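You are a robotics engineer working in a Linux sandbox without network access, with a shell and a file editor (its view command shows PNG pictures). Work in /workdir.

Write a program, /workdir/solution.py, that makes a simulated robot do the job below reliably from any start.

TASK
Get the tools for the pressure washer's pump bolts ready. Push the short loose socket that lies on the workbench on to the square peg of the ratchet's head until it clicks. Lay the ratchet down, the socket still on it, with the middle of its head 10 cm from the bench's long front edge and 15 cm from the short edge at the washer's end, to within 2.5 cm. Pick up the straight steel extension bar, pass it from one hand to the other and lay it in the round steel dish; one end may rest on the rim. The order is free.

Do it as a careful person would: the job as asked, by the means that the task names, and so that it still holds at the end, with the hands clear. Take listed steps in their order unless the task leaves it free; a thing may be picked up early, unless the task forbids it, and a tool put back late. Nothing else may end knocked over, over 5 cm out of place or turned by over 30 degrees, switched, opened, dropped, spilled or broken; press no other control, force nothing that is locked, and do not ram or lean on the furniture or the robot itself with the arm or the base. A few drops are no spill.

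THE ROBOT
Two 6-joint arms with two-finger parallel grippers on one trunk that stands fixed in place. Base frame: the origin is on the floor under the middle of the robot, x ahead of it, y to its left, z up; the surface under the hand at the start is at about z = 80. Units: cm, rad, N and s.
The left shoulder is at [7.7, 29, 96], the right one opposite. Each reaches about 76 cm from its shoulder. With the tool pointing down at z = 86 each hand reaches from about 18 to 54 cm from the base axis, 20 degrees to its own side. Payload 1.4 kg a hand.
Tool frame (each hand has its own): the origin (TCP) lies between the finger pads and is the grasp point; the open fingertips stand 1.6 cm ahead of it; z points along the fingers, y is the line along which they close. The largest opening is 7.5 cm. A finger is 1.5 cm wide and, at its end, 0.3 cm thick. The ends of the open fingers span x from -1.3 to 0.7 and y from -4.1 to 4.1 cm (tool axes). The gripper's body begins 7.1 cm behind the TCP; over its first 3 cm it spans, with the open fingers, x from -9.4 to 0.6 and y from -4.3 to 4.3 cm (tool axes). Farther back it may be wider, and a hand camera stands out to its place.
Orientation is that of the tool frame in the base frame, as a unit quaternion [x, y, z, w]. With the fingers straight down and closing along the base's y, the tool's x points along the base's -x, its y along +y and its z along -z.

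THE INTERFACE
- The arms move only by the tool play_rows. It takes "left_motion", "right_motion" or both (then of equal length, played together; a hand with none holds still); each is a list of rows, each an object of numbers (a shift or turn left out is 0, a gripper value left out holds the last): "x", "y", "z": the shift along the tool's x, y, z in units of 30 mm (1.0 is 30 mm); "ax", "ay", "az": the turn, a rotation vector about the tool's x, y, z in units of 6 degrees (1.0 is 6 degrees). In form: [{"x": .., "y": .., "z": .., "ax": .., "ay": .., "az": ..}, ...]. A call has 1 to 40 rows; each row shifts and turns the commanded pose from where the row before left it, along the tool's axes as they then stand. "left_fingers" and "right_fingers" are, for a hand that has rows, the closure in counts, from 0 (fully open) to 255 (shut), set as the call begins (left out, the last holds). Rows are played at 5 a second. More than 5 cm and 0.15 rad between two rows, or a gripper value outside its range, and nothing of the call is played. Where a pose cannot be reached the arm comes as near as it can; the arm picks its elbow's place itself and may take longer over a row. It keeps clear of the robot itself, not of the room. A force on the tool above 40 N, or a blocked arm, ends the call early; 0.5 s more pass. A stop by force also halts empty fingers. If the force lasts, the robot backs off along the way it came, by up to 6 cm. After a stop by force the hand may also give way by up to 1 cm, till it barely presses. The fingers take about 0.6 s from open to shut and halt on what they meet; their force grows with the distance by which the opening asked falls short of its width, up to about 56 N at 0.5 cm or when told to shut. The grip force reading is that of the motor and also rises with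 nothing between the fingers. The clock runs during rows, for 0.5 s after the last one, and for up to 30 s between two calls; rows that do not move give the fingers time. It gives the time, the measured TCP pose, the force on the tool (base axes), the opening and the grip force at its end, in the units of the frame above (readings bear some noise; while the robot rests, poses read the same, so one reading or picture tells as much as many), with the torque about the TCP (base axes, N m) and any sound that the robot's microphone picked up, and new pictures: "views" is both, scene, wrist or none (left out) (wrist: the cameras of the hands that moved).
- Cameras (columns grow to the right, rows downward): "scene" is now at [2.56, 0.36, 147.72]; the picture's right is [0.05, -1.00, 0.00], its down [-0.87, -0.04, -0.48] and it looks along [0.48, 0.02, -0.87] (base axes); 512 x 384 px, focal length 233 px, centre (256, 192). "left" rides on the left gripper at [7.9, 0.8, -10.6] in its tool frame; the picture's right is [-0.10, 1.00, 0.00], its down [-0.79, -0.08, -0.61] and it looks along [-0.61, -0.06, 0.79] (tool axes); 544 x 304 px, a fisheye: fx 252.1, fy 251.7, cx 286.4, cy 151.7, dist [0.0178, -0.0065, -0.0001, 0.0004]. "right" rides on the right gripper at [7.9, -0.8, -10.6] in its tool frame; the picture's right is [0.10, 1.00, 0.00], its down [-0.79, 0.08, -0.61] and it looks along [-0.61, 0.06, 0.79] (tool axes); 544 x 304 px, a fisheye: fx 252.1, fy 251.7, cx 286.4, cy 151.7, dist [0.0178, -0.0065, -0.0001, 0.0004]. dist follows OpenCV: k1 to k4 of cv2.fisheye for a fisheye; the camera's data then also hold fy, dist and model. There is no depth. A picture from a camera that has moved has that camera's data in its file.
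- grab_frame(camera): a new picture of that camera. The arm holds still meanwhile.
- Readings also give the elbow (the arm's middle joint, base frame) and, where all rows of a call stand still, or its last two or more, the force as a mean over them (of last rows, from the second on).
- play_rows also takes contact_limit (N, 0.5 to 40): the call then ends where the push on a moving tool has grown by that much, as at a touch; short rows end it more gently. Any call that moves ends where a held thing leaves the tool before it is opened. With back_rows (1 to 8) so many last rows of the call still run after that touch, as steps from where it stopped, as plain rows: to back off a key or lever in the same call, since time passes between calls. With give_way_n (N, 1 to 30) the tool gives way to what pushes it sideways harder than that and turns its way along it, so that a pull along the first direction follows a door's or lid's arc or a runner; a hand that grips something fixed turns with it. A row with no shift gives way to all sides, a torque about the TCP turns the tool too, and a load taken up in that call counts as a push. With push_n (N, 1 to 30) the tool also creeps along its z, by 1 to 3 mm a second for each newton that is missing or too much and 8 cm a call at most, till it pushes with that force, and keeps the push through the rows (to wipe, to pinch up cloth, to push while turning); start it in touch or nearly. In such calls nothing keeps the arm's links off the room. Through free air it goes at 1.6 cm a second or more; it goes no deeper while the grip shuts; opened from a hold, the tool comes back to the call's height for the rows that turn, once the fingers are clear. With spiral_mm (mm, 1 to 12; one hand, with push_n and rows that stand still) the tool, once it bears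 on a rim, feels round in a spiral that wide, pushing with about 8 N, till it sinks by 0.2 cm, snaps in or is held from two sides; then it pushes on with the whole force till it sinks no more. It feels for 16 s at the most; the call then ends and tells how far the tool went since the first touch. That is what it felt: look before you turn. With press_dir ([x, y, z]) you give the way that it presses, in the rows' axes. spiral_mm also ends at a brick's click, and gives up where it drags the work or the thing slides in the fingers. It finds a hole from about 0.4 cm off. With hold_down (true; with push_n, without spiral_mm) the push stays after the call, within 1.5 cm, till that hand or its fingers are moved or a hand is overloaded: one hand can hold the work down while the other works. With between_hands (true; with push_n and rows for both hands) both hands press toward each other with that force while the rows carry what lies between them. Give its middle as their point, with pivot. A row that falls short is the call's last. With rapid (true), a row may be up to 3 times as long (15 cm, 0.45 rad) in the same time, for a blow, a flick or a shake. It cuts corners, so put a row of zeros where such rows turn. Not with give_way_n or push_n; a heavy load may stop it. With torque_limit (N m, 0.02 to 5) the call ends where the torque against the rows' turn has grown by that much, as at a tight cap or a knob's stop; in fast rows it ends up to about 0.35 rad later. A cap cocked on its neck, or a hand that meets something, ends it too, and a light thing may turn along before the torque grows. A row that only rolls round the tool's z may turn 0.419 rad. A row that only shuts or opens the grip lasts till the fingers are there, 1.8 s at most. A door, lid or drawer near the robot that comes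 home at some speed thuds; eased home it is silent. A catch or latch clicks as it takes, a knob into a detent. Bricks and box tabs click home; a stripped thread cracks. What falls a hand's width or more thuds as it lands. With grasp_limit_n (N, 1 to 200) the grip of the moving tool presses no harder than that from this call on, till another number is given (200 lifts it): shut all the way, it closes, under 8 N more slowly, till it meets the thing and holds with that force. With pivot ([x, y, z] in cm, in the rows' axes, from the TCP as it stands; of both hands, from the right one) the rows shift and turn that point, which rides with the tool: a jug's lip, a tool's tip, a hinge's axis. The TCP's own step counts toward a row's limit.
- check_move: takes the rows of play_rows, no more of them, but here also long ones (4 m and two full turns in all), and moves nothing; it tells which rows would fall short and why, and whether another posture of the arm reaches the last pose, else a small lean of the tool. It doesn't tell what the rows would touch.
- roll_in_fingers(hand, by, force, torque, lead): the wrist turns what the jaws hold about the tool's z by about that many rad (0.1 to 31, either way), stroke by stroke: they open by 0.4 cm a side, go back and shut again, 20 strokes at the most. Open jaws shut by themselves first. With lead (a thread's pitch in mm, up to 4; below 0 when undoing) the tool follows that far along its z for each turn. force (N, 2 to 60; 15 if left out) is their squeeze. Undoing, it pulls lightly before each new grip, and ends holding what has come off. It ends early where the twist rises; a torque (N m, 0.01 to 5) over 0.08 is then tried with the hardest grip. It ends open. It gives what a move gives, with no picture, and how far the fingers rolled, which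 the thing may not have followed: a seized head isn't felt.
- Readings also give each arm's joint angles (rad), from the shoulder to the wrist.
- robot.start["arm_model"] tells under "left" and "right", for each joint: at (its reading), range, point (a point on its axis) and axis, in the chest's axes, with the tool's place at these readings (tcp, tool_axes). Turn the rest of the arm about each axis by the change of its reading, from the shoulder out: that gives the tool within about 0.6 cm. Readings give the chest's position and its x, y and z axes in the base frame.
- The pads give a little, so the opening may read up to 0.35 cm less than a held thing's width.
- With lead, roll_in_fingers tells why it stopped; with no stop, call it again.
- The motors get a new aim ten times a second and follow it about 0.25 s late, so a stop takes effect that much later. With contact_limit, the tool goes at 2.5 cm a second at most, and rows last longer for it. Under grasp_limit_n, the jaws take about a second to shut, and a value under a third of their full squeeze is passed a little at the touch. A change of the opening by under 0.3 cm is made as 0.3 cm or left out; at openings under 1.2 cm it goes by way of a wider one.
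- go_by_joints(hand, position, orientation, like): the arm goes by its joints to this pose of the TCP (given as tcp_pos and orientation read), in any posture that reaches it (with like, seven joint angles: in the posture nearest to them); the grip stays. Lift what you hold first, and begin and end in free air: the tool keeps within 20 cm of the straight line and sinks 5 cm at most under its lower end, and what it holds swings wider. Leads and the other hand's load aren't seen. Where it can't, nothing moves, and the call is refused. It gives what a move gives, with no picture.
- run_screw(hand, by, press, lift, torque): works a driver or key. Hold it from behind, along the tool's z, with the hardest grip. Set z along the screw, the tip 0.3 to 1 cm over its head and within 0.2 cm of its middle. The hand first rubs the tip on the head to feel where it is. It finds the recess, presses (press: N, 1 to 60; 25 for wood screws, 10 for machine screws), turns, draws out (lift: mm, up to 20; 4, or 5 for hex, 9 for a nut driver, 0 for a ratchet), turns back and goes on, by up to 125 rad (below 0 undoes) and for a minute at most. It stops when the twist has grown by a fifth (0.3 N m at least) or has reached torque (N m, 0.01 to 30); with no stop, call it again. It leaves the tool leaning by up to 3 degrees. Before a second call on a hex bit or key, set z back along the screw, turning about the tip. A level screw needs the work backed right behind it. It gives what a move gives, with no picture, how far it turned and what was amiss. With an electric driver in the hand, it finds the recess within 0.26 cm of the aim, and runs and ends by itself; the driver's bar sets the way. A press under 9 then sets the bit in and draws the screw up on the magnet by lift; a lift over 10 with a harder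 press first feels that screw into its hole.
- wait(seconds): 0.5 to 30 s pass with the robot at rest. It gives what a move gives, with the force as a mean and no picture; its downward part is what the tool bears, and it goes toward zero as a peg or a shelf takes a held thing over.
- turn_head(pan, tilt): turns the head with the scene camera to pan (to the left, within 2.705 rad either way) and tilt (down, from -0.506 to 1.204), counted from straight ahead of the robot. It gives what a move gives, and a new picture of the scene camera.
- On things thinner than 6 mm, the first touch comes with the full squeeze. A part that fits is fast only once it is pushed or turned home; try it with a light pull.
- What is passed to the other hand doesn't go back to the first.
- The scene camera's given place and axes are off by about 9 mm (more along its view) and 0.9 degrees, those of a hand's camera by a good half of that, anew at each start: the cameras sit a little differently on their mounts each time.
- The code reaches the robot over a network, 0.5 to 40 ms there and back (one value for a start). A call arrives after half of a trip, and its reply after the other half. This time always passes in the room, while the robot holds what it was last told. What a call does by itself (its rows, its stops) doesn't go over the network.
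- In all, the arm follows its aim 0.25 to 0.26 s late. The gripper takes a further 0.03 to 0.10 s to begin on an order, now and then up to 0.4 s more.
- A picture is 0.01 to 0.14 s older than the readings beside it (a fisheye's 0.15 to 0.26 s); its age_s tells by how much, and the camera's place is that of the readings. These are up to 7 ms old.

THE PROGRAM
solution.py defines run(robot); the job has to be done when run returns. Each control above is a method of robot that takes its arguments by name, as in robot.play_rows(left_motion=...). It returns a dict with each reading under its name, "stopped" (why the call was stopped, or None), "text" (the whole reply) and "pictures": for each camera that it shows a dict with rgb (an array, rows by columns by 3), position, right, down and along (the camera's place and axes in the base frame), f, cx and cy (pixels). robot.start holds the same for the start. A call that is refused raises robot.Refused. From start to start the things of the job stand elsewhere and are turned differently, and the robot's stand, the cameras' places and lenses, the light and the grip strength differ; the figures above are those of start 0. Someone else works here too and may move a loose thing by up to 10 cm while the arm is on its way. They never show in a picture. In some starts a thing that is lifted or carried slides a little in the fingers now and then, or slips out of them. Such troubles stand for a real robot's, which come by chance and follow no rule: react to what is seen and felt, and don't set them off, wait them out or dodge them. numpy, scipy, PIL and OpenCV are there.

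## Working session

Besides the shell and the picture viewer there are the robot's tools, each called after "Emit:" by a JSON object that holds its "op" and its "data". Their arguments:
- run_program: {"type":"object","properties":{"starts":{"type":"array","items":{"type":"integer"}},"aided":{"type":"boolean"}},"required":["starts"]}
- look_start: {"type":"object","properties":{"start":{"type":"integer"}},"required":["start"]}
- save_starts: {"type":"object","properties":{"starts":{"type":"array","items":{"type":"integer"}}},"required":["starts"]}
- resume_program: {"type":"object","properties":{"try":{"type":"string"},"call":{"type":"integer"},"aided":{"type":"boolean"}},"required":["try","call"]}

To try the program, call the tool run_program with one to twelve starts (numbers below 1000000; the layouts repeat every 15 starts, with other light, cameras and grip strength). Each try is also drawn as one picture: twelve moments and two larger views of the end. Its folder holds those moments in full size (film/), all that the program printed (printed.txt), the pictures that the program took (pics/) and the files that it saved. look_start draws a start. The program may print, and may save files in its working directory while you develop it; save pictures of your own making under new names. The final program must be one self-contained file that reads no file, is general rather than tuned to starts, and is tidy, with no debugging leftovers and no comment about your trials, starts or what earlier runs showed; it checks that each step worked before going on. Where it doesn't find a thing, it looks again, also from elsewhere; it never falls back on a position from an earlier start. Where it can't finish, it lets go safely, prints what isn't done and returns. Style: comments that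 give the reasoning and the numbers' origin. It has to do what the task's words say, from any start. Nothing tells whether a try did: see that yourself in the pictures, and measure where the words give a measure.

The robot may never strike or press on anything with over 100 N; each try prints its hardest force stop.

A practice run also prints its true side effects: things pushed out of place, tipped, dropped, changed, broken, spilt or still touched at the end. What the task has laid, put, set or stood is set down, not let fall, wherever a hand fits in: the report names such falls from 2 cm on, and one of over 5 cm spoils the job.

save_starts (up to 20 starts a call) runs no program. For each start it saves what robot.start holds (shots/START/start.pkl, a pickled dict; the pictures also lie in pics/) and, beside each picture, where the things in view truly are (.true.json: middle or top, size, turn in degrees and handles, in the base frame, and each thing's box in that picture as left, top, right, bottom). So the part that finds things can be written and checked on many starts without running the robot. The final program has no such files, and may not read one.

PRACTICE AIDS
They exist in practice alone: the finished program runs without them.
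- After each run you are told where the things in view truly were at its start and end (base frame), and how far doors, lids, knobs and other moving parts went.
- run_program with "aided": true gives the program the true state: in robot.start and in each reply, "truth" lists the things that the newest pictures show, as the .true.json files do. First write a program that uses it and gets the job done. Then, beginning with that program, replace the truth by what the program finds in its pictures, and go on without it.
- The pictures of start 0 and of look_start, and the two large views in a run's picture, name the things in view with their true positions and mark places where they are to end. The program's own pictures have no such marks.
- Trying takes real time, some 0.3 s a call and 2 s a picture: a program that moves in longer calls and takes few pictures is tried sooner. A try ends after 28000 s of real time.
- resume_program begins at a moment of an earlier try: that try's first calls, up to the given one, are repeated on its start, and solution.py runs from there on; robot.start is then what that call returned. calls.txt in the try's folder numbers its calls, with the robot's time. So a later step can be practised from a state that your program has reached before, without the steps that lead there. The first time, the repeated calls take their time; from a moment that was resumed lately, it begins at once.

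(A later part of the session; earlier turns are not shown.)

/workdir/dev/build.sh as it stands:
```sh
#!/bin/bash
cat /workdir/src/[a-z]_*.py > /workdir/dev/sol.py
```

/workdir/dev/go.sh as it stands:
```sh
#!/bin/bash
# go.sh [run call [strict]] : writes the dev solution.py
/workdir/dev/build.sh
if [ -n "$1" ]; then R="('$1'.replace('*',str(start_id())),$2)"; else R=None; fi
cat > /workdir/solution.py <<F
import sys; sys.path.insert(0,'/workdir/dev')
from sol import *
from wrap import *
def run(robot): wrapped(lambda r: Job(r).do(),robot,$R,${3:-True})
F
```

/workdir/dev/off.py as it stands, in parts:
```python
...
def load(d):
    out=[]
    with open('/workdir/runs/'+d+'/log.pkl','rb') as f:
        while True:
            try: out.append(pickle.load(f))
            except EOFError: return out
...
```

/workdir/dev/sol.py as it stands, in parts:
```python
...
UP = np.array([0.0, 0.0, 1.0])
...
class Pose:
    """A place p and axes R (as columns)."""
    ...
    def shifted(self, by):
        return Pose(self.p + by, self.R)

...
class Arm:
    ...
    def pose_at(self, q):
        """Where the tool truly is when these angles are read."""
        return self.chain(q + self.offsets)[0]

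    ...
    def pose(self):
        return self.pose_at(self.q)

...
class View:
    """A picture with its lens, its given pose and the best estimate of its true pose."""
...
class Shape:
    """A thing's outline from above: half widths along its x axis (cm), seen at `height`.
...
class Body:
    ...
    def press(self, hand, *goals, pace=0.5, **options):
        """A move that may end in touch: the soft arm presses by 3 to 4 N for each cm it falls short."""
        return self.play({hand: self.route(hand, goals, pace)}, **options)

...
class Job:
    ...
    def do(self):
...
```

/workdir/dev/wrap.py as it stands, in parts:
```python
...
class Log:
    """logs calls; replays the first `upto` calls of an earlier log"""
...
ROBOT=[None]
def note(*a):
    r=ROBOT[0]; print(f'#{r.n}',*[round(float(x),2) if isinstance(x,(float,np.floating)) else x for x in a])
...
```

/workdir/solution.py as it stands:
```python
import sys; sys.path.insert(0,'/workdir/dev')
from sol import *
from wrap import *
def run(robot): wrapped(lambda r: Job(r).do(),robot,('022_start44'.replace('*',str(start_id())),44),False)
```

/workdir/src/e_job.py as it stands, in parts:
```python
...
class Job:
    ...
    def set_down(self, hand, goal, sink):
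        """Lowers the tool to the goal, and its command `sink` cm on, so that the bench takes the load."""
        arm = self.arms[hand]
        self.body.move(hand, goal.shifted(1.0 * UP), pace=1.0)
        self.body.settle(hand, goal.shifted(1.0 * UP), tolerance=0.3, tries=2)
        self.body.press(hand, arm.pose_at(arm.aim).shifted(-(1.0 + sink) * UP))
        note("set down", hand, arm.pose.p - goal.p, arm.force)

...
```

```bash
cd /workdir && cat src/e_job.py
```

```text
# ---------------------------------------------------------------- the job

TRAVEL_Z = BENCH_Z + 9.5    # fingertips and camera then pass 3 cm over the tallest thing, the dish


def over_bench(point, axes, gap, margin):
    """The tool's pose with its z through the point and its lowest fingertip `margin` over the bench."""
    corners = np.array([[x, s * (gap / 2 + 0.3), 1.6] for x in (-0.6, 0.6) for s in (-1, 1)])
    height = BENCH_Z + margin - (corners @ axes.T)[:, 2].min()
    return Pose(point + (height - point[2]) / axes[2, 2] * axes[:, 2], axes)


class Job:
    def __init__(self, robot):
        self.body = Body(robot)
        self.arms = self.body.arms
        self.places = {}    # shape -> where it was last seen lying
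        self.held = {}      # hand -> (shape, its pose in the tool frame)

    @property
    def bench(self):
        return self.body.survey.bench

    # -------------------------------------------------------- getting about

    def over(self, hand, goal):
        """Goals that take the hand up, across and down to this one."""
        now = self.arms[hand].pose
        raised = [self.body.within_reach(hand, pose.shifted((TRAVEL_Z - pose.p[2]) * UP))
                  for pose in (now, goal) if pose.p[2] < TRAVEL_Z - 1]
        return [*raised, goal]

    def park(self, hand):
        self.body.move(hand, *self.over(hand, self.body.parking(hand)), pace=3.0)

    def easiest(self, hand, choices, enough=0.2):
        """The first of these (pose, ...) that the arm has with ease, there and 4 cm higher,
        or else the least strained."""
        best, most = None, 0.0
        for choice in choices:
            ease = self.arms[hand].ease(choice[0], choice[0].shifted(4 * UP))
            if ease >= enough:
                return choice
            if ease > most:
                best, most = choice, ease
        if best is None:
            raise Setback(f"the {hand} hand cannot reach it")
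        return best

    def clearance(self, points, leaving=()):
        """How far these points keep, seen from above, from the things that lie about."""
        things = [pose.at(shape.filling) for shape, pose in self.places.items() if shape not in leaving]
        if not things:
            return np.inf
        gaps = np.reshape(points, (-1, 1, 3))[..., :2] - np.concatenate(things)[:, :2]
        return np.linalg.norm(gaps, axis=-1).min()

    def spots_about(self, wish):
        """Spots well inside the bench's near half, the nearest to the wished one first."""
        spots = [self.bench.place(depth, width) for depth in range(6, 19) for width in range(12, 60)]
        return sorted(spots, key=lambda spot: np.linalg.norm((spot - wish) * [1.5, 1, 0]))

    # -------------------------------------------------------- looking

    def finder(self, views, shape):
        return Finder(views, self.bench, {s: p for s, p in self.places.items() if s is not shape})

    def working_area(self):
        """Cells of the bench within 62 cm of a shoulder: beyond that no grasp points downward."""
        away = [np.linalg.norm((COARSE.points - arm.points[0])[..., :2], axis=-1)
                for arm in self.arms.values()]
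        return self.bench.covers(COARSE.points, 0.0) & (np.min(away, 0) < 62)

    def take_stock(self, views):
        """Finds what lies about. The larger things go first, as the smaller fit into their parts."""
        self.places = {}
        for shape in (DISH, RATCHET, BAR, SOCKET):
            if all(shape is not held for held, _ in self.held.values()):
                pose, score = self.finder(views, shape).search(shape, self.working_area())
                note("stock", shape.name, pose.p, heading(pose.R[:, 0]), score)
                if score > shape.least:
                    self.places[shape] = pose

    def vantage(self, hand, point, distance):
        """A pose from which the point is seen from above, just clear of the fingertips."""
        yaw = -SIDE[hand] * heading(point - self.arms[hand].points[0])
        choices = []
        for pitch in (10, 20, 30, 40):
            axes = slanted(level(-SIDE[hand] * 0.7 * yaw), pitch)
            choices.append([Pose(point - axes @ [1.5, 0, distance], axes)])
        return self.body.within_reach(hand, next(
            (c[0] for c in choices if self.arms[hand].ease(c[0]) > 0.2), choices[-1][0]))

    def locate(self, shape, hand):
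        """Looks at a thing from close by, and follows it if it has been moved."""
        for _ in range(4):
            if shape not in self.places:
                raise Setback(f"the {shape.name} is not to be seen")
            last = self.places.pop(shape)
            view = self.body.look(hand, *self.over(hand, self.vantage(hand, last.p, 5 + shape.radius)))
            near = np.linalg.norm(COARSE.points - last.p, axis=-1) < 13
            pose, score = self.finder([view], shape).search(shape, near & self.working_area())
            note("locate", shape.name, pose.p, heading(pose.R[:, 0]), score, truth(shape.name))
            if score > shape.least:
                self.places[shape] = pose
                if np.linalg.norm(pose.p - last.p) < 2.5:
                    return pose
        raise Setback(f"the {shape.name} does not keep still")

    # -------------------------------------------------------- taking and leaving

    def holds(self, hand, width):
        """The pads give, so the opening reads up to 0.35 cm under the width."""
        return width - 0.4 < self.arms[hand].gap < width + 0.6

    def check_hold(self, hand, width):
        if not self.holds(hand, width):
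            shape, _ = self.held.pop(hand)
            raise Setback(f"the {shape.name} has slipped from the {hand} hand")

    def grasp(self, hand, shape, grip, gap, width, bearing=0.0):
        """Takes a thing at the tool pose `grip`, after a last look from just above it.
        With `bearing` (cm) the fingertips bear on the bench while they shut."""
        body, place = self.body, self.places[shape]
        view = body.look(hand, *self.over(hand, grip.shifted(3 * UP)))
        seen, score = self.finder([view], shape).refine(shape, place)
        shift = seen.local(grip.p) - place.local(grip.p)
        note("grasp", shape.name, "shift", shift, score, truth(shape.name))
        if score < 0.6 * shape.least or np.linalg.norm(shift) > 1.5:
            raise Setback(f"the {shape.name} has been moved")
        if shape.turns:
            shift[0] = 0        # seen along its length, only the way across is well measured
        grip = grip.shifted(-place.R @ shift)
        self.places[shape] = place.shifted(-place.R @ shift)
        body.fingers(hand, gap, rows=2)
        body.move(hand, grip.shifted(0.5 * UP), pace=1.0)
        miss = body.settle(hand, grip)
        if bearing:
            body.press(hand, self.arms[hand].pose_at(self.arms[hand].aim).shifted(-bearing * UP))
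        body.fingers(hand, 0, rows=6)
        note("grasped", miss, self.arms[hand].gap, self.arms[hand].pose.p - grip.p, truth(shape.name))
        if not self.holds(hand, width):
            self.let_go(hand, gap)
            raise Setback(f"the {hand} hand missed the {shape.name}")
        self.held[hand] = shape, self.arms[hand].pose.inverse() @ self.places.pop(shape)

    def lift(self, hand, by):
        """A load stretches the soft arm before it leaves the bench, so the rise is checked."""
        arm = self.arms[hand]
        goal = arm.pose.shifted(by * UP)
        self.body.press(hand, goal, pace=1.0)
        self.body.settle(hand, goal, tolerance=0.6, tries=3)
        arm.absorb_lag()

    def set_down(self, hand, goal, sink):
        """Lowers the tool to the goal, and its command `sink` cm on, so that the bench takes the load."""
        arm = self.arms[hand]
        self.body.move(hand, goal.shifted(1.0 * UP), pace=1.0)
        self.body.settle(hand, goal.shifted(1.0 * UP), tolerance=0.3, tries=2)
        self.body.press(hand, arm.pose_at(arm.aim).shifted(-(1.0 + sink) * UP))
        note("set down", hand, arm.pose.p - goal.p, arm.force)

    def let_go(self, hand, gap):
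        """Opens just enough, draws the fingers out upward, and only then opens fully."""
        body, arm = self.body, self.arms[hand]
        self.held.pop(hand, None)
        body.fingers(hand, gap, rows=5)
        arm.absorb_lag()
        start = arm.pose
        away = unit(UP - start.R[:, 2])
        body.move(hand, start.shifted(2 * away), body.within_reach(hand, start.shifted(5 * away)), pace=1.0)
        body.fingers(hand, FULL_GAP, rows=2)

    # -------------------------------------------------------- socket and ratchet

    def take_socket(self):
        body, arm = self.body, self.arms["right"]
        place = self.locate(SOCKET, "right")
        way = self.bench.frame.R[:, 0]
        grip, = self.easiest("right", ([Pose(place.p + 2.45 * UP, slanted(way, slant))]
                                       for slant in range(0, 36, 4)), enough=0.1)
        self.grasp("right", SOCKET, grip, 4.0, SOCKET_WIDTH)
        view = body.look("right")
        # The flat pads set it straight one way; the other way it stands as it stood.
        up = unit(view.tool.R[2] * [1, 0, 1])
        foot = view.tool.local(view.tool.at(self.held["right"][1].p * [1, 0, 1]) * [1, 1, 0] + BENCH_Z * UP)
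        seen, score = fit_socket(view, view.tool @ Pose(foot, axes_from(up, [0, 1, 0])))
        self.held["right"] = SOCKET, view.tool.inverse() @ seen
        note("socket in hand", self.held["right"][1].p, up, score, view.tool.R[2], view.tool.p - arm.pose.p)

    def carry_socket_aside(self):
        """It waits just over the bench, out of the left hand's way."""
        body, arm, in_hand = self.body, self.arms["right"], self.held["right"][1]
        now = arm.pose @ in_hand
        wish = self.bench.place(10, 40)
        for spot in self.spots_about(wish):
            goal = arm.pose.shifted(spot - now.p)
            if self.clearance(spot) > 4 and arm.ease(goal, goal.shifted(3 * UP)) > 0.1:
                break
        self.lift("right", 1.0)
        body.move("right", goal.shifted(1.0 * UP), pace=1.0)
        self.check_hold("right", SOCKET_WIDTH)

    def take_ratchet(self):
        place = self.locate(RATCHET, "left")
        neck, way = place.at([NECK_TO_PEG - 8.7, 0, NECK_HEIGHT]), place.R[:, 0]
        grip, = self.easiest("left", ([over_bench(neck, slanted(way, 35, tilt), 2.8, 0.15)]
                                      for tilt in (14, 22, 30, 5, -5)))
        self.grasp("left", RATCHET, grip, 2.8, NECK_WIDTH)
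        # It rolls back by some 5 degrees as the fingers take it up.
        self.head_in_hand = HEAD.resting(self.held["left"][1], HEAD.ROLL - 5)

    def hold_head_ready(self):
        """Holds the head on the bench where the right hand works with ease, the peg leaning to it."""
        body, left, right = self.body, self.arms["left"], self.arms["right"]
        for spot in self.spots_about(self.bench.place(8, 31)):
            axes = self.bench.frame.R @ about(UP, -78)
            lying = Pose(spot - NECK_TO_PEG * axes[:, 0], axes)
            head = HEAD.resting(lying, 12)
            goal = head @ self.head_in_hand.inverse()
            if (self.clearance(lying.at(RATCHET.filling)) > 4 and left.ease(goal) > 0.2
                    and right.ease(self.socket_at(head, [0, 0, 3])) > 0.2):
                break
        self.lift("left", 1.5)
        body.move("left", goal.shifted(1.5 * UP), pace=1.0)
        self.check_hold("left", NECK_WIDTH)
        self.set_down("left", goal, 2.2)
        self.check_hold("left", NECK_WIDTH)
        note("work place", head.p, (left.pose @ self.head_in_hand).p, truth("ratchet"))

    def socket_at(self, head, foot, twist=0.0):
        """The right tool's pose with the socket's foot at this point of the head, square to the peg."""
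        return head @ Pose(foot, about(UP, 90 + twist)) @ self.held["right"][1].inverse()

    def find_head(self):
        body, views = self.body, []
        head = self.arms["left"].pose @ self.head_in_hand
        self.lift("right", 3.0)
        for spot, yaw, pitch in (([2, 0, 6], 35, 15), ([1.5, 0, 6.5], 12, 8)):
            axes = lean("right", yaw, pitch)
            views.append(body.look("right", body.within_reach("right", Pose(head.p - axes @ spot, axes)), pace=1.5))
        self.check_hold("right", SOCKET_WIDTH)
        # Pressed on the bench the ratchet lies level, and the left hand's pads set its heading.
        along = unit(np.cross(self.arms["left"].pose.R[:, 1], UP))
        prior = Pose(head.p, axes_from(np.cross(along, head.R[:, 1]), np.cross(head.R[:, 2], along)))
        found, score = HEAD.fit(prior, views, [0.1, 0.1, 0.1, 3, 0], 1.2)
        note("prior roll", np.degrees(np.arcsin(prior.R[2, 1])), heading(head.R[:, 0]))
        note("head", head.p, found.p, score, "roll", np.degrees(np.arcsin(found.R[2, 1])), heading(found.R[:, 0]),
             heading(self.bench.frame.R[:, 0]), truth("ratchet"))
        self.head_in_hand = self.arms["left"].pose.inverse() @ found
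        return found

    def seek_hole(self, head, target):
        """Sets the socket on the peg's top and slides it, by what the camera sees, to `target`
        (from the peg's axis). Gives the head's pose, and whether the socket has dropped in.

        The hole catches only within half a millimetre, finer than the arm can be placed. So the
        command is drawn aside step by step, like a leash. Twisting to and fro meanwhile keeps the
        socket from sticking and jumping, and takes its square through the peg's."""
        body, arm, in_hand = self.body, self.arms["right"], self.held["right"][1]
        top = HEAD.PEG_TOP
        hover = self.socket_at(head, [*target, top + 0.6])
        body.move("right", hover.shifted(head.R[:, 2]), hover, pace=0.8)
        body.settle("right", hover, tries=2)
        head, _ = HEAD.follow(head, body.photograph("right"))
        frame = head
        command = frame.local((arm.pose_at(arm.aim) @ in_hand).p) - frame.local((arm.pose @ in_hand).p)
        command += [*target, top - 1.1]
        view = body.photograph("right", self.socket_at(frame, command), pace=0.3, touching=True)
        # The touch tells the peg's height better than the pictures. The head is moved along the
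        # line of sight, so as to stay where it is seen.
        sight = head.p - view.pose.p
        rise = np.clip(head.local((arm.pose @ in_hand).p)[2] - top, -0.15, 0.4)
        head = head.shifted(sight * rise / (sight @ head.R[:, 2]))
        note("landed", rise)
        command[2] += 0.3       # a light touch slides best
        arrived = 0
        for step in range(14):
            self.check_hold("right", SOCKET_WIDTH)
            seen, rim = fit_socket(view, arm.pose @ in_hand)
            head, dark = HEAD.follow(head, view)
            foot = head.local((arm.pose @ in_hand).p)
            note("slide", command, "foot", foot, "dark", dark, "slid", (arm.pose @ in_hand).local(seen.p)[:2], rim, "F", arm.force, truth("socket")[:1])
            if foot[2] < top - 0.17:
                return head, True
            miss = np.asarray(target) - foot[:2]
            if np.linalg.norm(miss) < 0.07:
                arrived += 1
                command[2] -= 0.3
                if arrived > 3:
                    break
            command[:2] += miss * min(3, (0.35 if step == 0 else 0.2) / (np.linalg.norm(miss) + 1e-6))
            view = body.photograph("right", *(self.socket_at(frame, command, twist) for twist in (6, -6, 6, -6, 0)),
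                                   pace=4.5, touching=True)
        return head, False

    def push_home(self, head):
        """Pushes along the peg, harder as long as the socket is well on it. True at the click."""
        body, arm, in_hand = self.body, self.arms["right"], self.held["right"][1]
        body.press("right", arm.pose.shifted(-1.0 * head.R[:, 2]))
        clicked, way = False, (-in_hand.R[:, 2]).tolist()
        for force in (10, 20, 26, 32):
            body.rest("right", 15, push_n=force, press_dir=way)
            sunk = HEAD.PEG_TOP - head.local((arm.pose @ in_hand).p)[2]
            note("push", force, sunk, arm.force, truth("socket", "ratchet"))
            clicked = "snap" in body.reply.get("heard", "")
            if clicked or sunk < 0.35:
                break
        body.rest("right", 20, push_n=1, press_dir=way)
        arm.aim = arm.q
        note("eased", arm.force)
        return clicked

    def fit_socket_on(self):
        self.take_socket()
        self.carry_socket_aside()
        self.take_ratchet()
        self.hold_head_ready()
        head = self.find_head()
        for aside in (0, 0.12, -0.12, 0, 0.24, -0.24):
            head, entered = self.seek_hole(head, [0, aside])
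            if entered and self.push_home(head):
                self.let_go("right", 3.5)
                self.park("right")
                return
        raise Setback("the socket does not go on to the peg")

    def lay_ratchet(self):
        body = self.body
        # The handle points at the bench's corner: only so is all of it on the bench.
        axes = self.bench.frame.R @ about(UP, -60)
        head = HEAD.resting(Pose(np.zeros(3), axes), HEAD.ROLL)
        head = head.shifted((self.bench.place(10, 15) - head.at(HEAD.MIDDLE)) * [1, 1, 0] + BENCH_Z * UP)
        goal = head @ self.head_in_hand.inverse()
        self.arms["left"].absorb_lag()
        self.lift("left", 1.5)
        body.move("left", goal.shifted(1.5 * UP), pace=1.0)
        self.check_hold("left", NECK_WIDTH)
        self.set_down("left", goal, 1.5)
        self.places[RATCHET] = self.arms["left"].pose @ self.held["left"][1]
        self.places[RATCHET] = Pose(self.places[RATCHET].p * [1, 1, 0] + BENCH_Z * UP, axes)
        self.let_go("left", 3.0)
        place = self.locate(RATCHET, "left")
        note("laid", self.bench.frame.local(HEAD.resting(place, HEAD.ROLL).at(HEAD.MIDDLE)), truth("socket", "ratchet"))

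    # -------------------------------------------------------- extension bar

    def take_bar(self):
        """The left hand takes the end nearer to it. Where its reach is short it comes askew,
        and the shutting fingers swing the light bar into line."""
        place, arm = self.locate(BAR, "left"), self.arms["left"]
        along = place.R[:, 0] * np.sign(place.R[:, 0] @ (place.p - arm.points[0]))
        point = place.p - 3.7 * along + BAR_HEIGHT * UP
        outward = np.sign(np.cross(along, point - arm.points[0])[2])
        choices = []
        for slant, askew, tilt in ((30, 0, 0), (30, 12, 0), (35, 20, 0), (35, 28, 0), (40, 30, 0),
                                   (42, 32, 8), (45, 35, 15), (45, 35, 25)):
            axes = slanted(about(UP, outward * askew) @ along, slant, outward * tilt)
            choices.append((over_bench(point, axes, 2.8 + askew / 25, 0.1), 2.8 + askew / 25, askew, slant, tilt))
        grip, gap, askew, slant, tilt = self.easiest("left", choices)
        note("bar grip", slant, askew, tilt, arm.ease(grip))
        self.grasp("left", BAR, grip, gap, BAR_WIDTH, bearing=0.6)
        # From here on the bar's x runs from the left hand's end to the free one.
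        way = unit(np.cross(arm.pose.R[:, 1], UP))
        middle = arm.pose.at(arm.pose.local(point) * [1, 0, 1]) + 3.7 * way
        self.held["left"] = BAR, arm.pose.inverse() @ Pose(middle, axes_from(UP, np.cross(UP, way)))

    def pass_bar(self):
        body, left, right = self.body, self.arms["left"], self.arms["right"]
        way = -self.bench.frame.R[:, 1]
        bar = Pose(self.bench.place(8, 32, 7.5), about(way, 10) @ axes_from(UP, np.cross(UP, way)))
        start = left.pose
        body.press("left", start.shifted([0, 0, 2.5]) , pace=0.7)
        goal = bar @ self.held["left"][1].inverse()
        body.move("left", body.within_reach("left", start.shifted(6 * UP)), goal, pace=1.2)
        self.check_hold("left", BAR_WIDTH)
        bar = left.pose @ self.held["left"][1]
        note("bar offered", bar.p, truth("ext"))
        axes = bar.R @ slanted(np.array([-1.0, 0, 0]), 40)
        grip = Pose(bar.at([3.5, 0, 0]), axes)
        body.look("right", grip.shifted(-6 * axes[:, 2]))
        body.fingers("right", 4.5, rows=2)
        body.move("right", grip, pace=1.0)
        body.settle("right", grip)
        body.fingers("right", 0, rows=6, views="both")
        note("both", right.gap, left.gap, right.force, left.force, truth("ext"))
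        if not self.holds("right", BAR_WIDTH):
            raise Setback("the right hand missed the bar")
        # For the right hand the bar's x runs from its own end to the free one.
        self.held["right"] = BAR, Pose([0, 0, 0], slanted(np.array([1.0, 0, 0]), 40).T) @ Pose([3.5, 0, 0])
        self.let_go("left", 4.5)
        self.check_hold("right", BAR_WIDTH)
        self.park("left")

    def lay_bar(self):
        body, arm = self.body, self.arms["right"]
        dish = self.locate(DISH, "right")
        way = level(0.5 * heading(dish.p - arm.points[0]))
        axes = axes_from(UP, np.cross(UP, way)) @ about([0, 1, 0], 19)
        bar = Pose(dish.p + 3.8 * way + 0.9 * UP - BAR_LENGTH / 2 * axes[:, 0], axes)
        goal = bar @ self.held["right"][1].inverse()
        note("dish goal", goal.p, arm.ease(goal))
        body.move("right", goal.shifted(5.5 * UP), pace=1.5)
        self.check_hold("right", BAR_WIDTH)
        self.set_down("right", goal, 1.0)
        body.photograph("right")
        note(truth("ext", "steel"))
        self.let_go("right", 3.0)
        body.look("right", self.vantage("right", dish.p, 13))
        note(truth("ext", "steel"))
        self.park("right")

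    def do(self):
        self.body.calibrate()
        self.take_stock(self.body.survey.views)
        self.fit_socket_on()
        self.lay_ratchet()
        self.take_bar()
        self.pass_bar()
        self.lay_bar()
```

```bash
cd /workdir && ls runs | tail -20 && cat runs/026_start44/dev.txt | tail -40 && ls runs/026_start44 runs/026_start44/pics | head -80 && cat dev/off.py dev/mont.py
```

```text
014_start8
015_start8
016_start8
017_start8
018_start8
019_start8
020_start8
021_start10
021_start21
021_start3
021_start37
021_start44
021_start58
021_start6
021_start7
022_start44
023_start10
024_start21
025_start44
026_start44
#16 stock ratchet [51.32  7.74 80.  ] -90.5 0.69
#16 stock extension bar [ 37.47 -18.82  80.  ] -4.13 0.6
#16 stock socket [40.   0.2 80. ] 0.0 0.83
#17 locate socket [40.06  0.26 80.  ] 0.0 0.87 [('sock', [40.0, 0.0, 81.3], -90.0, 0)]
#18 grasp socket shift [0.08 0.   0.  ] 0.8 [('sock', [40.0, 0.0, 81.3], -90.0, 0)]
#22 grasped 0.08 1.87 [-0.03  0.05 -0.19] [('sock', [40.0, 0.2, 81.4], -90.0, 0)]
#23 socket in hand [-0.1   0.02  2.18] [-0. -0. -1.] 0.69 [-0. -0. -1.] [-0.01  0.12 -0.05]
#27 locate ratchet [51.32  7.64 80.  ] -89.88 0.75 [('ratc', [51.2, 8.6, 81.6], -90.0, 23)]
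#28 grasp ratchet shift [-1.33  0.07  0.  ] 0.59 [('ratc', [51.2, 8.6, 81.6], -90.0, 23)]
#32 grasped 0.12 1.15 [ 0.13 -0.    0.2 ] [('ratc', [51.3, 8.7, 81.6], -90.0, 17)]
#40 set down left [ 1.3  -0.84 -0.06] [-0.6  1.9  7.7]
#40 work place [39.5  -3.22 82.  ] [40.81 -4.07 82.36] [('ratc', [39.5, 4.1, 81.6], -78.0, 13)]
#44 prior roll 14.91 -78.07
#44 head [40.81 -4.07 82.36] [40.83 -3.64 82.3 ] 1.4 roll 10.41 -77.55 0.0 [('ratc', [39.5, 4.0, 81.6], -78.0, 13)]
#49 landed -0.13
#49 slide [-0.14 -0.22 -0.05] foot [-0.15  0.12  1.08] dark 0.75 slid [-0.01 -0.  ] 0.65 F [-0.2 -0.1  4.5] [('sock', [40.7, -3.9, 84.6], -78.0, 11)]
#50 slide [ 0.13 -0.44 -0.05] foot [-0.14  0.13  1.06] dark 0.74 slid [-0.01  0.01] 0.67 F [-0.9 -0.5  3. ] [('sock', [40.7, -4.0, 84.6], -78.0, 12)]
#51 slide [ 0.28 -0.57 -0.05] foot [-0.04  0.07  0.7 ] dark 0.75 slid [-0.01 -0.  ] 0.69 F [1.1 0.5 2.4] [('sock', [40.8, -4.1, 84.2], -78.0, 12)]
#53 push 10 0.74 [-5.9 -4.  10.9] [('ratc', [39.7, 3.9, 81.6], -78.0, 13), ('sock', [40.8, -4.1, 83.9], -78.0, 12)]
   [#54 play_rows] heard: snap
#54 push 20 1.41 [-5.7 -1.9 20. ] [('ratc', [39.7, 3.9, 81.6], -78.0, 13), ('sock', [41.0, -4.1, 83.4], -78.0, 11)]
#55 eased [2.5 1.3 5.9]
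#67 set down left [ 1.61 -0.39  0.21] [-1.7  0.8  4.7]
#71 locate ratchet [40.94 17.14 80.  ] -61.12 0.49 [('ratc', [39.9, 18.4, 81.6], -61.0, 23)]
Traceback (most recent call last):
  File "/workdir/dev/wrap.py", line 55, in wrapped
    main(ROBOT[0])
    ~~~~^^^^^^^^^^
  File "solution.py", line 4, in <lambda>
    def run(robot): wrapped(lambda r: Job(r).do(),robot,('022_start44'.replace('*',str(start_id())),44),False)
                                      ~~~~~~~~~^^
  File "/workdir/dev/sol.py", line 1362, in do
    self.lay_ratchet()
    ~~~~~~~~~~~~~~~~^^
  File "/workdir/dev/sol.py", line 1288, in lay_ratchet
    place = self.locate(RATCHET, "left")
  File "/workdir/dev/sol.py", line 1043, in locate
    raise Setback(f"the {shape.name} is not to be seen")
sol.Setback: the ratchet is not to be seen
calls 71 real time 178 cpu 45
runs/026_start44:
calls.txt
dev.txt
film
film.png
log.pkl
pics
printed.txt
solution.py

runs/026_start44/pics:
063_right.json
063_right.png
068_right.json
068_right.png
069_right.json
069_right.png
070_right.json
070_right.png
071_right.json
071_right.png
095_left.json
095_left.png
import sys; sys.path.insert(0,'/workdir/dev')
import pickle, json, numpy as np
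from PIL import Image
import sol
from sol import *
np.set_printoptions(precision=2,suppress=True,linewidth=200)
def load(d):
    out=[]
    with open('/workdir/runs/'+d+'/log.pkl','rb') as f:
        while True:
            try: out.append(pickle.load(f))
            except EOFError: return out
def _old_resurvey(d,ncal=12,upto=10**6):
    """rebuilds the survey from a log"""
    L=load(d); arms={h:Arm(h,L[0][2]) for h in HANDS}; s=None; views=[]; T={}
    for t in L[0][2].get('truth',[]): T[t['name']]=t
    for n,k,r in L[1:upto]:
        if 'left_tcp_pos' in r:
            for a in arms.values(): a.take(r)
        for c,p in r.get('pictures',{}).items():
            if c=='scene':
                if s is None:
                    s=Survey(arms,View(p))
                    for t in r.get('truth',[]): T[t['name']]=t
            elif len(views)<ncal:
                views.append(View(p,arms[c]))
                if len(views)==ncal: s.calibrate(views)
            else: s.add(View(p,arms[c]))
    return s,T
def tile(ims,n,out='/tmp/m0.png'):
    ims=[np.dstack([i]*3) if i.ndim==2 else i for i in ims]
    h=max(i.shape[0] for i in ims);w=max(i.shape[1] for i in ims)
    W=np.zeros((h*(-(-len(ims)//n)),w*n,3),np.uint8)
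    for k,i in enumerate(ims): W[h*(k//n):h*(k//n)+i.shape[0],w*(k%n):w*(k%n)+i.shape[1]]=i
    Image.fromarray(W).save(out)
def u8(a): return np.clip(a*255,0,255).astype(np.uint8)
def plot(x,y,c=None,size=300,title='',equal=False,lines=False):
    x=np.array(x,float);y=np.array(y,float); im=np.full((size,size,3),255,np.uint8)
    mx=np.abs(x).max()*1.1+1e-9; my=np.abs(y).max()*1.1+1e-9
    if equal: mx=my=max(mx,my)
    cv2.line(im,(0,size//2),(size,size//2),(200,200,200)); cv2.line(im,(size//2,0),(size//2,size),(200,200,200))
    P=[(int(size/2*(1+a/mx)),int(size/2*(1-b/my))) for a,b in zip(x,y)]
    for i,p in enumerate(P):
        col={1:(255,0,0),-1:(0,0,255),0:(0,160,0)}[int(c[i])] if c is not None else (0,0,0)
        cv2.circle(im,p,3,col,-1)
        if lines and i: cv2.line(im,P[i-1],p,(150,150,150))
    cv2.putText(im,f'{title} x{mx:.2f} y{my:.2f}',(3,14),0,0.45,(0,0,0)); cv2.rectangle(im,(0,0),(size-1,size-1),(0,0,0)); return im
import sys
from PIL import Image, ImageDraw
def mont(files,out,cols=3,scale=1.0,rot=True,crop=None):
    ims=[]
    for f in files:
        im=Image.open(f).convert('RGB')
        if rot and 'scene' not in f and ('left' in f or 'right' in f): im=im.rotate(180)
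        if crop: im=im.crop(crop)
        im=im.resize((int(im.width*scale),int(im.height*scale)),Image.LANCZOS)
        ImageDraw.Draw(im).text((3,3),f.split('/')[-1],fill=(255,255,0))
        ims.append(im)
    w=max(i.width for i in ims);h=max(i.height for i in ims)
    W=Image.new('RGB',(w*cols,h*((len(ims)+cols-1)//cols)))
    for i,im in enumerate(ims): W.paste(im,(w*(i%cols),h*(i//cols)))
    W.save(out)
if __name__=='__main__':
    mont(sys.argv[4:],sys.argv[1],int(sys.argv[2]),float(sys.argv[3]))
```

```bash
cd /workdir && python3 -c "
from PIL import Image
im=Image.open('runs/026_start44/pics/095_left.png'); im=im.resize((im.width*2,im.height*2),Image.LANCZOS); im.save('/tmp/m0.png')"
```

```text
(no output)
```

View /tmp/m0.png

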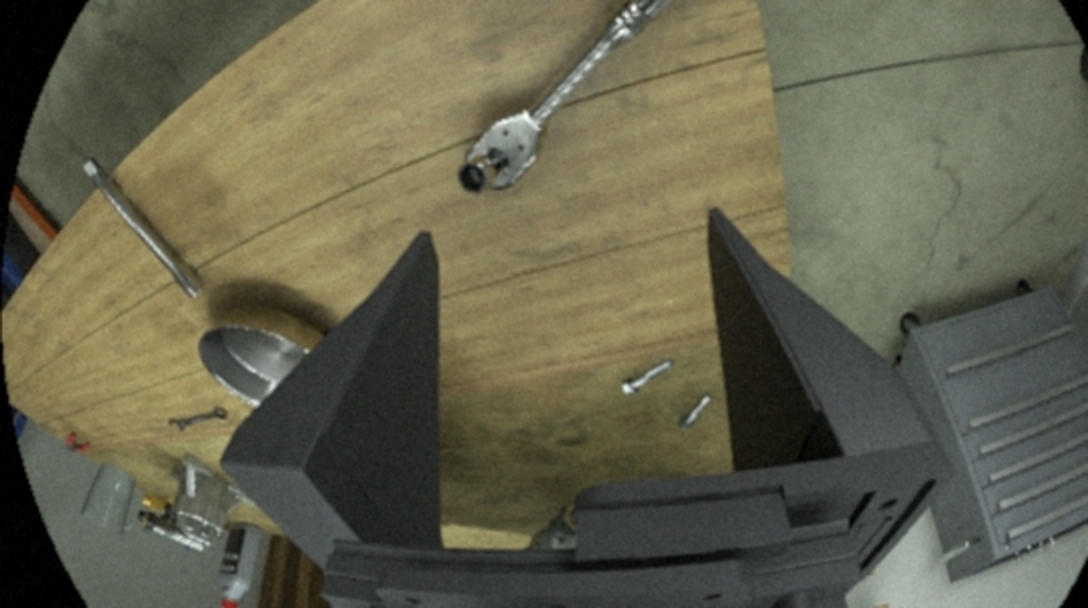

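View /workdir/runs/026_start44/film.png

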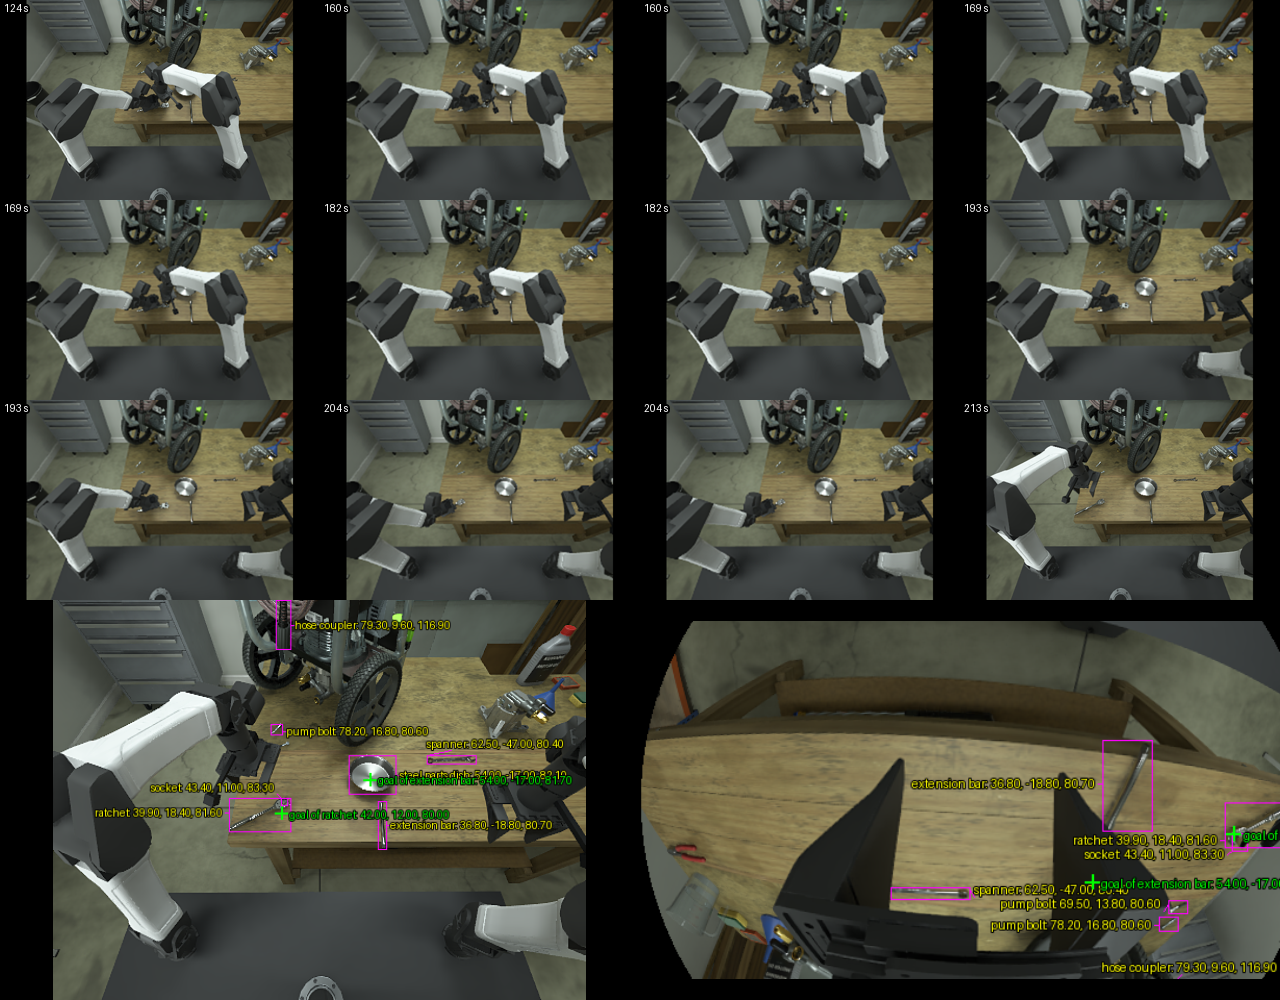

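```bash
cd /workdir && python3 - <<'E'
import re
p='src/e_job.py'; s=open(p).read()
s=s.replace('''            choices.append([Pose(point - axes @ [1.5, 0, distance], axes)])''','''            choices.append([Pose(point - axes @ [3.7 - 0.4 * distance, 0, distance], axes)])''')
s=s.replace('''        self.body.press(hand, arm.pose_at(arm.aim).shifted(-(1.0 + sink) * UP))
''','''        # Unloaded, the soft arm also creeps outward; each stage takes back what the last one added.
        for drop in (1.0 + sink / 2, sink / 2):
            aside = (goal.p - arm.pose.p) * [1, 1, 0]
            self.body.press(hand, arm.pose_at(arm.aim).shifted(aside - drop * UP))
''')
s=s.replace('''self.set_down("left", goal, 1.5)''','''self.set_down("left", goal, 1.0)''')
open(p,'w').write(s)
E
dev/go.sh 026_start44 64 False; cat runs/026_start44/calls.txt | tail -20
```

```text
52 170.7 s play_rows
53 174.2 s play_rows
54 177.8 s play_rows
55 182.3 s play_rows
56 184.5 s play_rows
57 186.7 s play_rows
58 187.8 s play_rows
59 191.8 s play_rows
60 193.3 s play_rows
61 194.5 s play_rows
62 195.6 s play_rows
63 196.4 s play_rows
64 200.6 s play_rows
65 201.3 s play_rows
66 202.1 s play_rows
67 204.2 s play_rows
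68 206.0 s play_rows
69 208.1 s play_rows
70 209.5 s play_rows
71 213.1 s play_rows
```

Emit:
{"op": "run_program", "data": {"starts": [44], "aided": true}}

```text
start 44: the program ran to its end; ended at 0 s after 0 calls; force stops 0; side effects: none; picture: runs/027_start44/film.png
truly, at the start (base frame, cm): ratchet middle [51.2, 8.6, 81.6], turned -90.0 degrees; workbench top [73.2, -47.4, 80.0], turned -90.0 degrees; extension bar middle [36.8, -18.8, 80.7], turned -91.0 degrees; steel parts dish middle [54.0, -17.0, 82.1], turned -90.0 degrees; socket middle [40.0, 0.0, 81.3], turned -90.0 degrees; right washer wheel middle [73.5, -16.4, 95.3], turned to 0.0 degrees (shut 0.0, open 360.0)
truly, at the end (base frame, cm): ratchet middle [51.2, 8.6, 81.6], turned -90.0 degrees; workbench top [73.2, -47.4, 80.0], turned -90.0 degrees; extension bar middle [36.8, -18.8, 80.7], turned -91.0 degrees; steel parts dish middle [54.0, -17.0, 82.1], turned -90.0 degrees; socket middle [40.0, 0.0, 81.3], turned -90.0 degrees; right washer wheel middle [73.5, -16.4, 95.3], turned to 0.0 degrees (shut 0.0, open 360.0)
truly, parts that move: right washer wheel turns from 0 (shut) to 360 (open) degrees: 0 at the start, 0 to 0 on the way, 0 at the end
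^^^^^
  File "/workdir/dev/sol.py", line 910, in look
    view = self.photograph(hand, *goals, pace=pace)
  File "/workdir/dev/sol.py", line 907, in photograph
    return self.pictured(hand)
           ~~~~~~~~~~~~~^^^^^^
  File "/workdir/dev/sol.py", line 894, in pictured
    view = View(self.reply["pictures"][hand], self.arms[hand])
                ~~~~~~~~~~~~~~~~~~~~~~^^^^^^
KeyError: 'right'
```

```bash
cd /workdir && cat >> dev/wrap.py <<'E'

# ---- checkpoints
def _shape(name):
    import sol; return next(v for v in vars(sol).values() if isinstance(v,sol.Shape) and v.name==name)
def _prep():
    import sol; sol.note=note; sol.truth=truth
    sol.Shape.__reduce__=lambda s:(_shape,(s.name,))
    def gs(v):
        d=dict(v.__dict__); d['softened']={}
        d['grains']={k:(g[0].astype(np.float16),g[1].astype(np.uint8),g[2]) for k,g in v.grains.items()}
        return d
    def ss(v,d):
        d['grains']={k:(g[0].astype(np.float32),g[1].astype(np.float32),g[2]) for k,g in d['grains'].items()}
        v.__dict__.update(d)
    sol.View.__getstate__=gs; sol.View.__setstate__=ss
def save(job,name):
    import gzip
    r=job.body.robot; job.body.robot=None
    with gzip.open(f'ck_{r.n}_{name}.pkl','wb',1) as f: pickle.dump((job,r.n,r.truth),f)
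    job.body.robot=r
def restore(run,call):
    import gzip,glob
    _prep()
    with gzip.open(sorted(glob.glob(f'/workdir/runs/{run}/ck_{call}_*.pkl'))[0],'rb') as f: return pickle.load(f)
STEPS=('fit_socket_on','take_ratchet','find_head','lay_ratchet','take_bar','pass_bar','lay_bar','recover')
def marked():
    import sol
    for name in STEPS:
        if hasattr(sol.Job,name):
            def w(self,*a,_f=getattr(sol.Job,name),_n=name,**k):
                note('>>>',_n,'t',self.body.reply['clock'])
                if self.body.robot.r is not None: save(self,_n)
                return _f(self,*a,**k)
            setattr(sol.Job,name,w)
def go(robot,code='job.do()',resume=None):
    import sol
    _prep(); marked()
    real=sys.stdout; sys.stdout=open('dev.txt','w',buffering=1); t=time.time()
    try:
        R=ROBOT[0]=Log(robot)
        if resume:
            job,R.n,R.truth=restore(*resume); job.body.robot=R
        else: job=sol.Job(R)
        exec(code,{**vars(sol),'job':job})
    except Exception:
        traceback.print_exc(file=sys.stdout); print(traceback.format_exc()[-400:],file=real)
    finally:
        print('calls',ROBOT[0].n,'real time',round(time.time()-t),'cpu',round(time.process_time())); sys.stdout=real
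E
cat > dev/go.sh <<'E'
#!/bin/bash
# go.sh [code [run call]] : writes the dev solution.py
/workdir/dev/build.sh
if [ -n "$2" ]; then R="('$2',$3)"; else R=None; fi
cat > /workdir/solution.py <<F
import sys; sys.path.insert(0,'/workdir/dev')
from wrap import *
def run(robot): go(robot,'''${1:-job.do()}''',$R)
F
E
dev/go.sh; cat solution.py; df -h /workdir | tail -1; nproc; free -g | head -2
```

```text
import sys; sys.path.insert(0,'/workdir/dev')
from wrap import *
def run(robot): go(robot,'''job.do()''',None)
/dev/vda        252G  3.6G   78G   5% /
2
               total        used        free      shared  buff/cache   available
Mem:               3           0           3           0           0           3
```

Emit:
{"op": "run_program", "data": {"starts": [44,3,10,21], "aided": true}}

```text
start 44: the program ran to its end; ended at 285 s after 110 calls; force stops 0; side effects: none; picture: runs/028_start44/film.png
truly, at the start (base frame, cm): ratchet middle [51.2, 8.6, 81.6], turned -90.0 degrees; workbench top [73.2, -47.4, 80.0], turned -90.0 degrees; extension bar middle [36.8, -18.8, 80.7], turned -91.0 degrees; steel parts dish middle [54.0, -17.0, 82.1], turned -90.0 degrees; socket middle [40.0, 0.0, 81.3], turned -90.0 degrees; right washer wheel middle [73.5, -16.4, 95.3], turned to 0.0 degrees (shut 0.0, open 360.0)
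truly, at the end (base frame, cm): ratchet middle [39.0, 18.7, 81.6], turned -61.0 degrees; workbench top [73.2, -47.4, 80.0], turned -90.0 degrees; extension bar middle [52.7, -17.2, 83.7], turned -172.0 degrees; steel parts dish middle [53.9, -17.1, 82.1], turned -90.0 degrees; socket middle [42.4, 11.3, 83.3], turned -60.0 degrees; spanner middle [62.5, -47.0, 80.4], turned -86.0 degrees
truly, parts that move: right washer wheel turns from 0 (shut) to 360 (open) degrees: 0 at the start, 0 to 0 on the way, 0 at the end; old pump inlet nut turns from 0 (shut) to 360 (open) degrees: -0 at the start, -0 to -0 on the way, -0 at the end; right engine lug slides from 0 (shut) to 0 (open) mm: 0 at the start, 0 to 0 on the way, 0 at the end

start 3: the program ran to its end; ended at 281 s after 109 calls; force stops 0; side effects: none; picture: runs/028_start3/film.png
truly, at the start (base frame, cm): ratchet middle [52.5, -0.6, 81.6], turned -90.0 degrees; workbench top [78.2, -52.4, 80.0], turned -90.0 degrees; extension bar middle [41.8, -23.8, 80.7], turned -91.0 degrees; steel parts dish middle [59.0, -22.0, 82.1], turned -90.0 degrees; socket middle [45.0, -5.0, 81.3], turned -90.0 degrees
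truly, at the end (base frame, cm): ratchet middle [43.8, 14.0, 81.6], turned -61.0 degrees; workbench top [78.2, -52.4, 80.0], turned -90.0 degrees; extension bar middle [56.6, -22.7, 83.6], turned 95.0 degrees; steel parts dish middle [58.6, -22.0, 82.1], turned -88.0 degrees; socket middle [47.1, 6.6, 83.3], turned -60.0 degrees
truly, parts that move: right washer wheel turns from 0 (shut) to 360 (open) degrees: 0 at the start, 0 to 0 on the way, 0 at the end; old pump inlet nut turns from 0 (shut) to 360 (open) degrees: -0 at the start, -0 to -0 on the way, -0 at the end; right engine lug slides from 0 (shut) to 0 (open) mm: 0 at the start, 0 to 0 on the way, 0 at the end; oil filler neck slides from 0 (shut) to 0 (open) mm: -0 at the start, -0 to -0 on the way, -0 at the end

start 10: the program ran to its end; ended at 112 s after 31 calls; force stops 0; side effects: socket is still touched; picture: runs/028_start10/film.png
truly, at the start (base frame, cm): ratchet middle [45.2, 14.8, 81.6], turned -90.0 degrees; workbench top [73.2, -42.3, 80.0], turned -90.0 degrees; extension bar middle [36.9, -13.8, 80.7], turned -91.0 degrees; steel parts dish middle [54.0, -12.0, 82.1], turned -90.0 degrees; socket middle [40.0, 5.0, 81.3], turned -90.0 degrees; pump bolt middle [69.5, 18.8, 80.6], turned -138.0 degrees
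truly, at the end (base frame, cm): ratchet middle [45.2, 14.8, 81.6], turned -90.0 degrees; workbench top [73.2, -42.3, 80.0], turned -90.0 degrees; extension bar middle [36.9, -13.8, 80.7], turned -91.0 degrees; steel parts dish middle [54.0, -12.0, 82.1], turned -90.0 degrees; socket middle [40.9, -7.2, 81.8], turned -90.0 degrees; pump bolt middle [69.5, 18.8, 80.6], turned -138.0 degrees; pump bolt middle [78.2, 21.8, 80.6], turned 30.0 degrees; right washer wheel middle [73.5, -11.3, 95.3], turned to 0.0 degrees (shut 0.0, open 360.0); spanner middle [62.5, -42.0, 80.4], turned -86.0 degrees; old pump inlet nut middle [86.6, 5.3, 87.6], turned to -0.0 degrees (shut 0.0, open 360.0)
truly, parts that move: right washer wheel turns from 0 (shut) to 360 (open) degrees: 0 at the start, 0 to 0 on the way, 0 at the end; old pump inlet nut turns from 0 (shut) to 360 (open) degrees: -0 at the start, -0 to -0 on the way, -0 at the end
~~~~~~~~~~~~~~^^
  File "/workdir/dev/wrap.py", line 97, in w
    return _f(self,*a,**k)
  File "/workdir/dev/sol.py", line 1157, in take_ratchet
    self.grasp("left", RATCHET, grip, 2.8, NECK_WIDTH)
    ~~~~~~~~~~^^^^^^^^^^^^^^^^^^^^^^^^^^^^^^^^^^^^^^^^
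  File "/workdir/dev/sol.py", line 1075, in grasp
    raise Setback(f"the {shape.name} has been moved")
sol.Setback: the ratchet has been moved

start 21: the program ran to its end; ended at 163 s after 55 calls; force stops 0; side effects: ratchet is still touched; socket is still touched; picture: runs/028_start21/film.png
truly, at the start (base frame, cm): ratchet middle [44.9, 9.5, 81.6], turned -90.0 degrees; workbench top [68.2, -42.4, 80.0], turned -90.0 degrees; extension bar middle [31.8, -13.8, 80.7], turned -91.0 degrees; steel parts dish middle [49.0, -12.0, 82.1], turned -90.0 degrees; socket middle [35.0, 5.0, 81.3], turned -90.0 degrees; pump bolt middle [64.5, 18.8, 80.6], turned -138.0 degrees; right washer wheel middle [68.5, -11.4, 95.3], turned to 0.0 degrees (shut 0.0, open 360.0)
truly, at the end (base frame, cm): ratchet middle [34.6, 8.9, 81.6], turned -78.0 degrees; workbench top [68.2, -42.4, 80.0], turned -90.0 degrees; extension bar middle [31.8, -13.8, 80.7], turned -91.0 degrees; steel parts dish middle [49.0, -12.0, 82.1], turned -90.0 degrees; socket middle [35.8, 1.1, 84.5], turned -77.0 degrees; pump bolt middle [64.5, 18.8, 80.6], turned -138.0 degrees; right washer wheel middle [68.5, -11.4, 95.3], turned to 0.0 degrees (shut 0.0, open 360.0)
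truly, parts that move: right washer wheel turns from 0 (shut) to 360 (open) degrees: 0 at the start, 0 to 0 on the way, 0 at the end; old pump inlet nut turns from 0 (shut) to 360 (open) degrees: -0 at the start, -0 to -0 on the way, -0 at the end; right engine lug slides from 0 (shut) to 0 (open) mm: 0 at the start, 0 to 0 on the way, 0 at the end
    ~~~~~~~~~~~~~~~~~~~~^^^^^^^^^^^^^^^^^^^
  File "/workdir/dev/wrap.py", line 37, in call
    else: out=getattr(s.r,name)(**k)
              ~~~~~~~~~~~~~~~~~^^^^^
           ~~~~~~~~~~~~^^
Refused: 32 is not a number from 1 to 30
```

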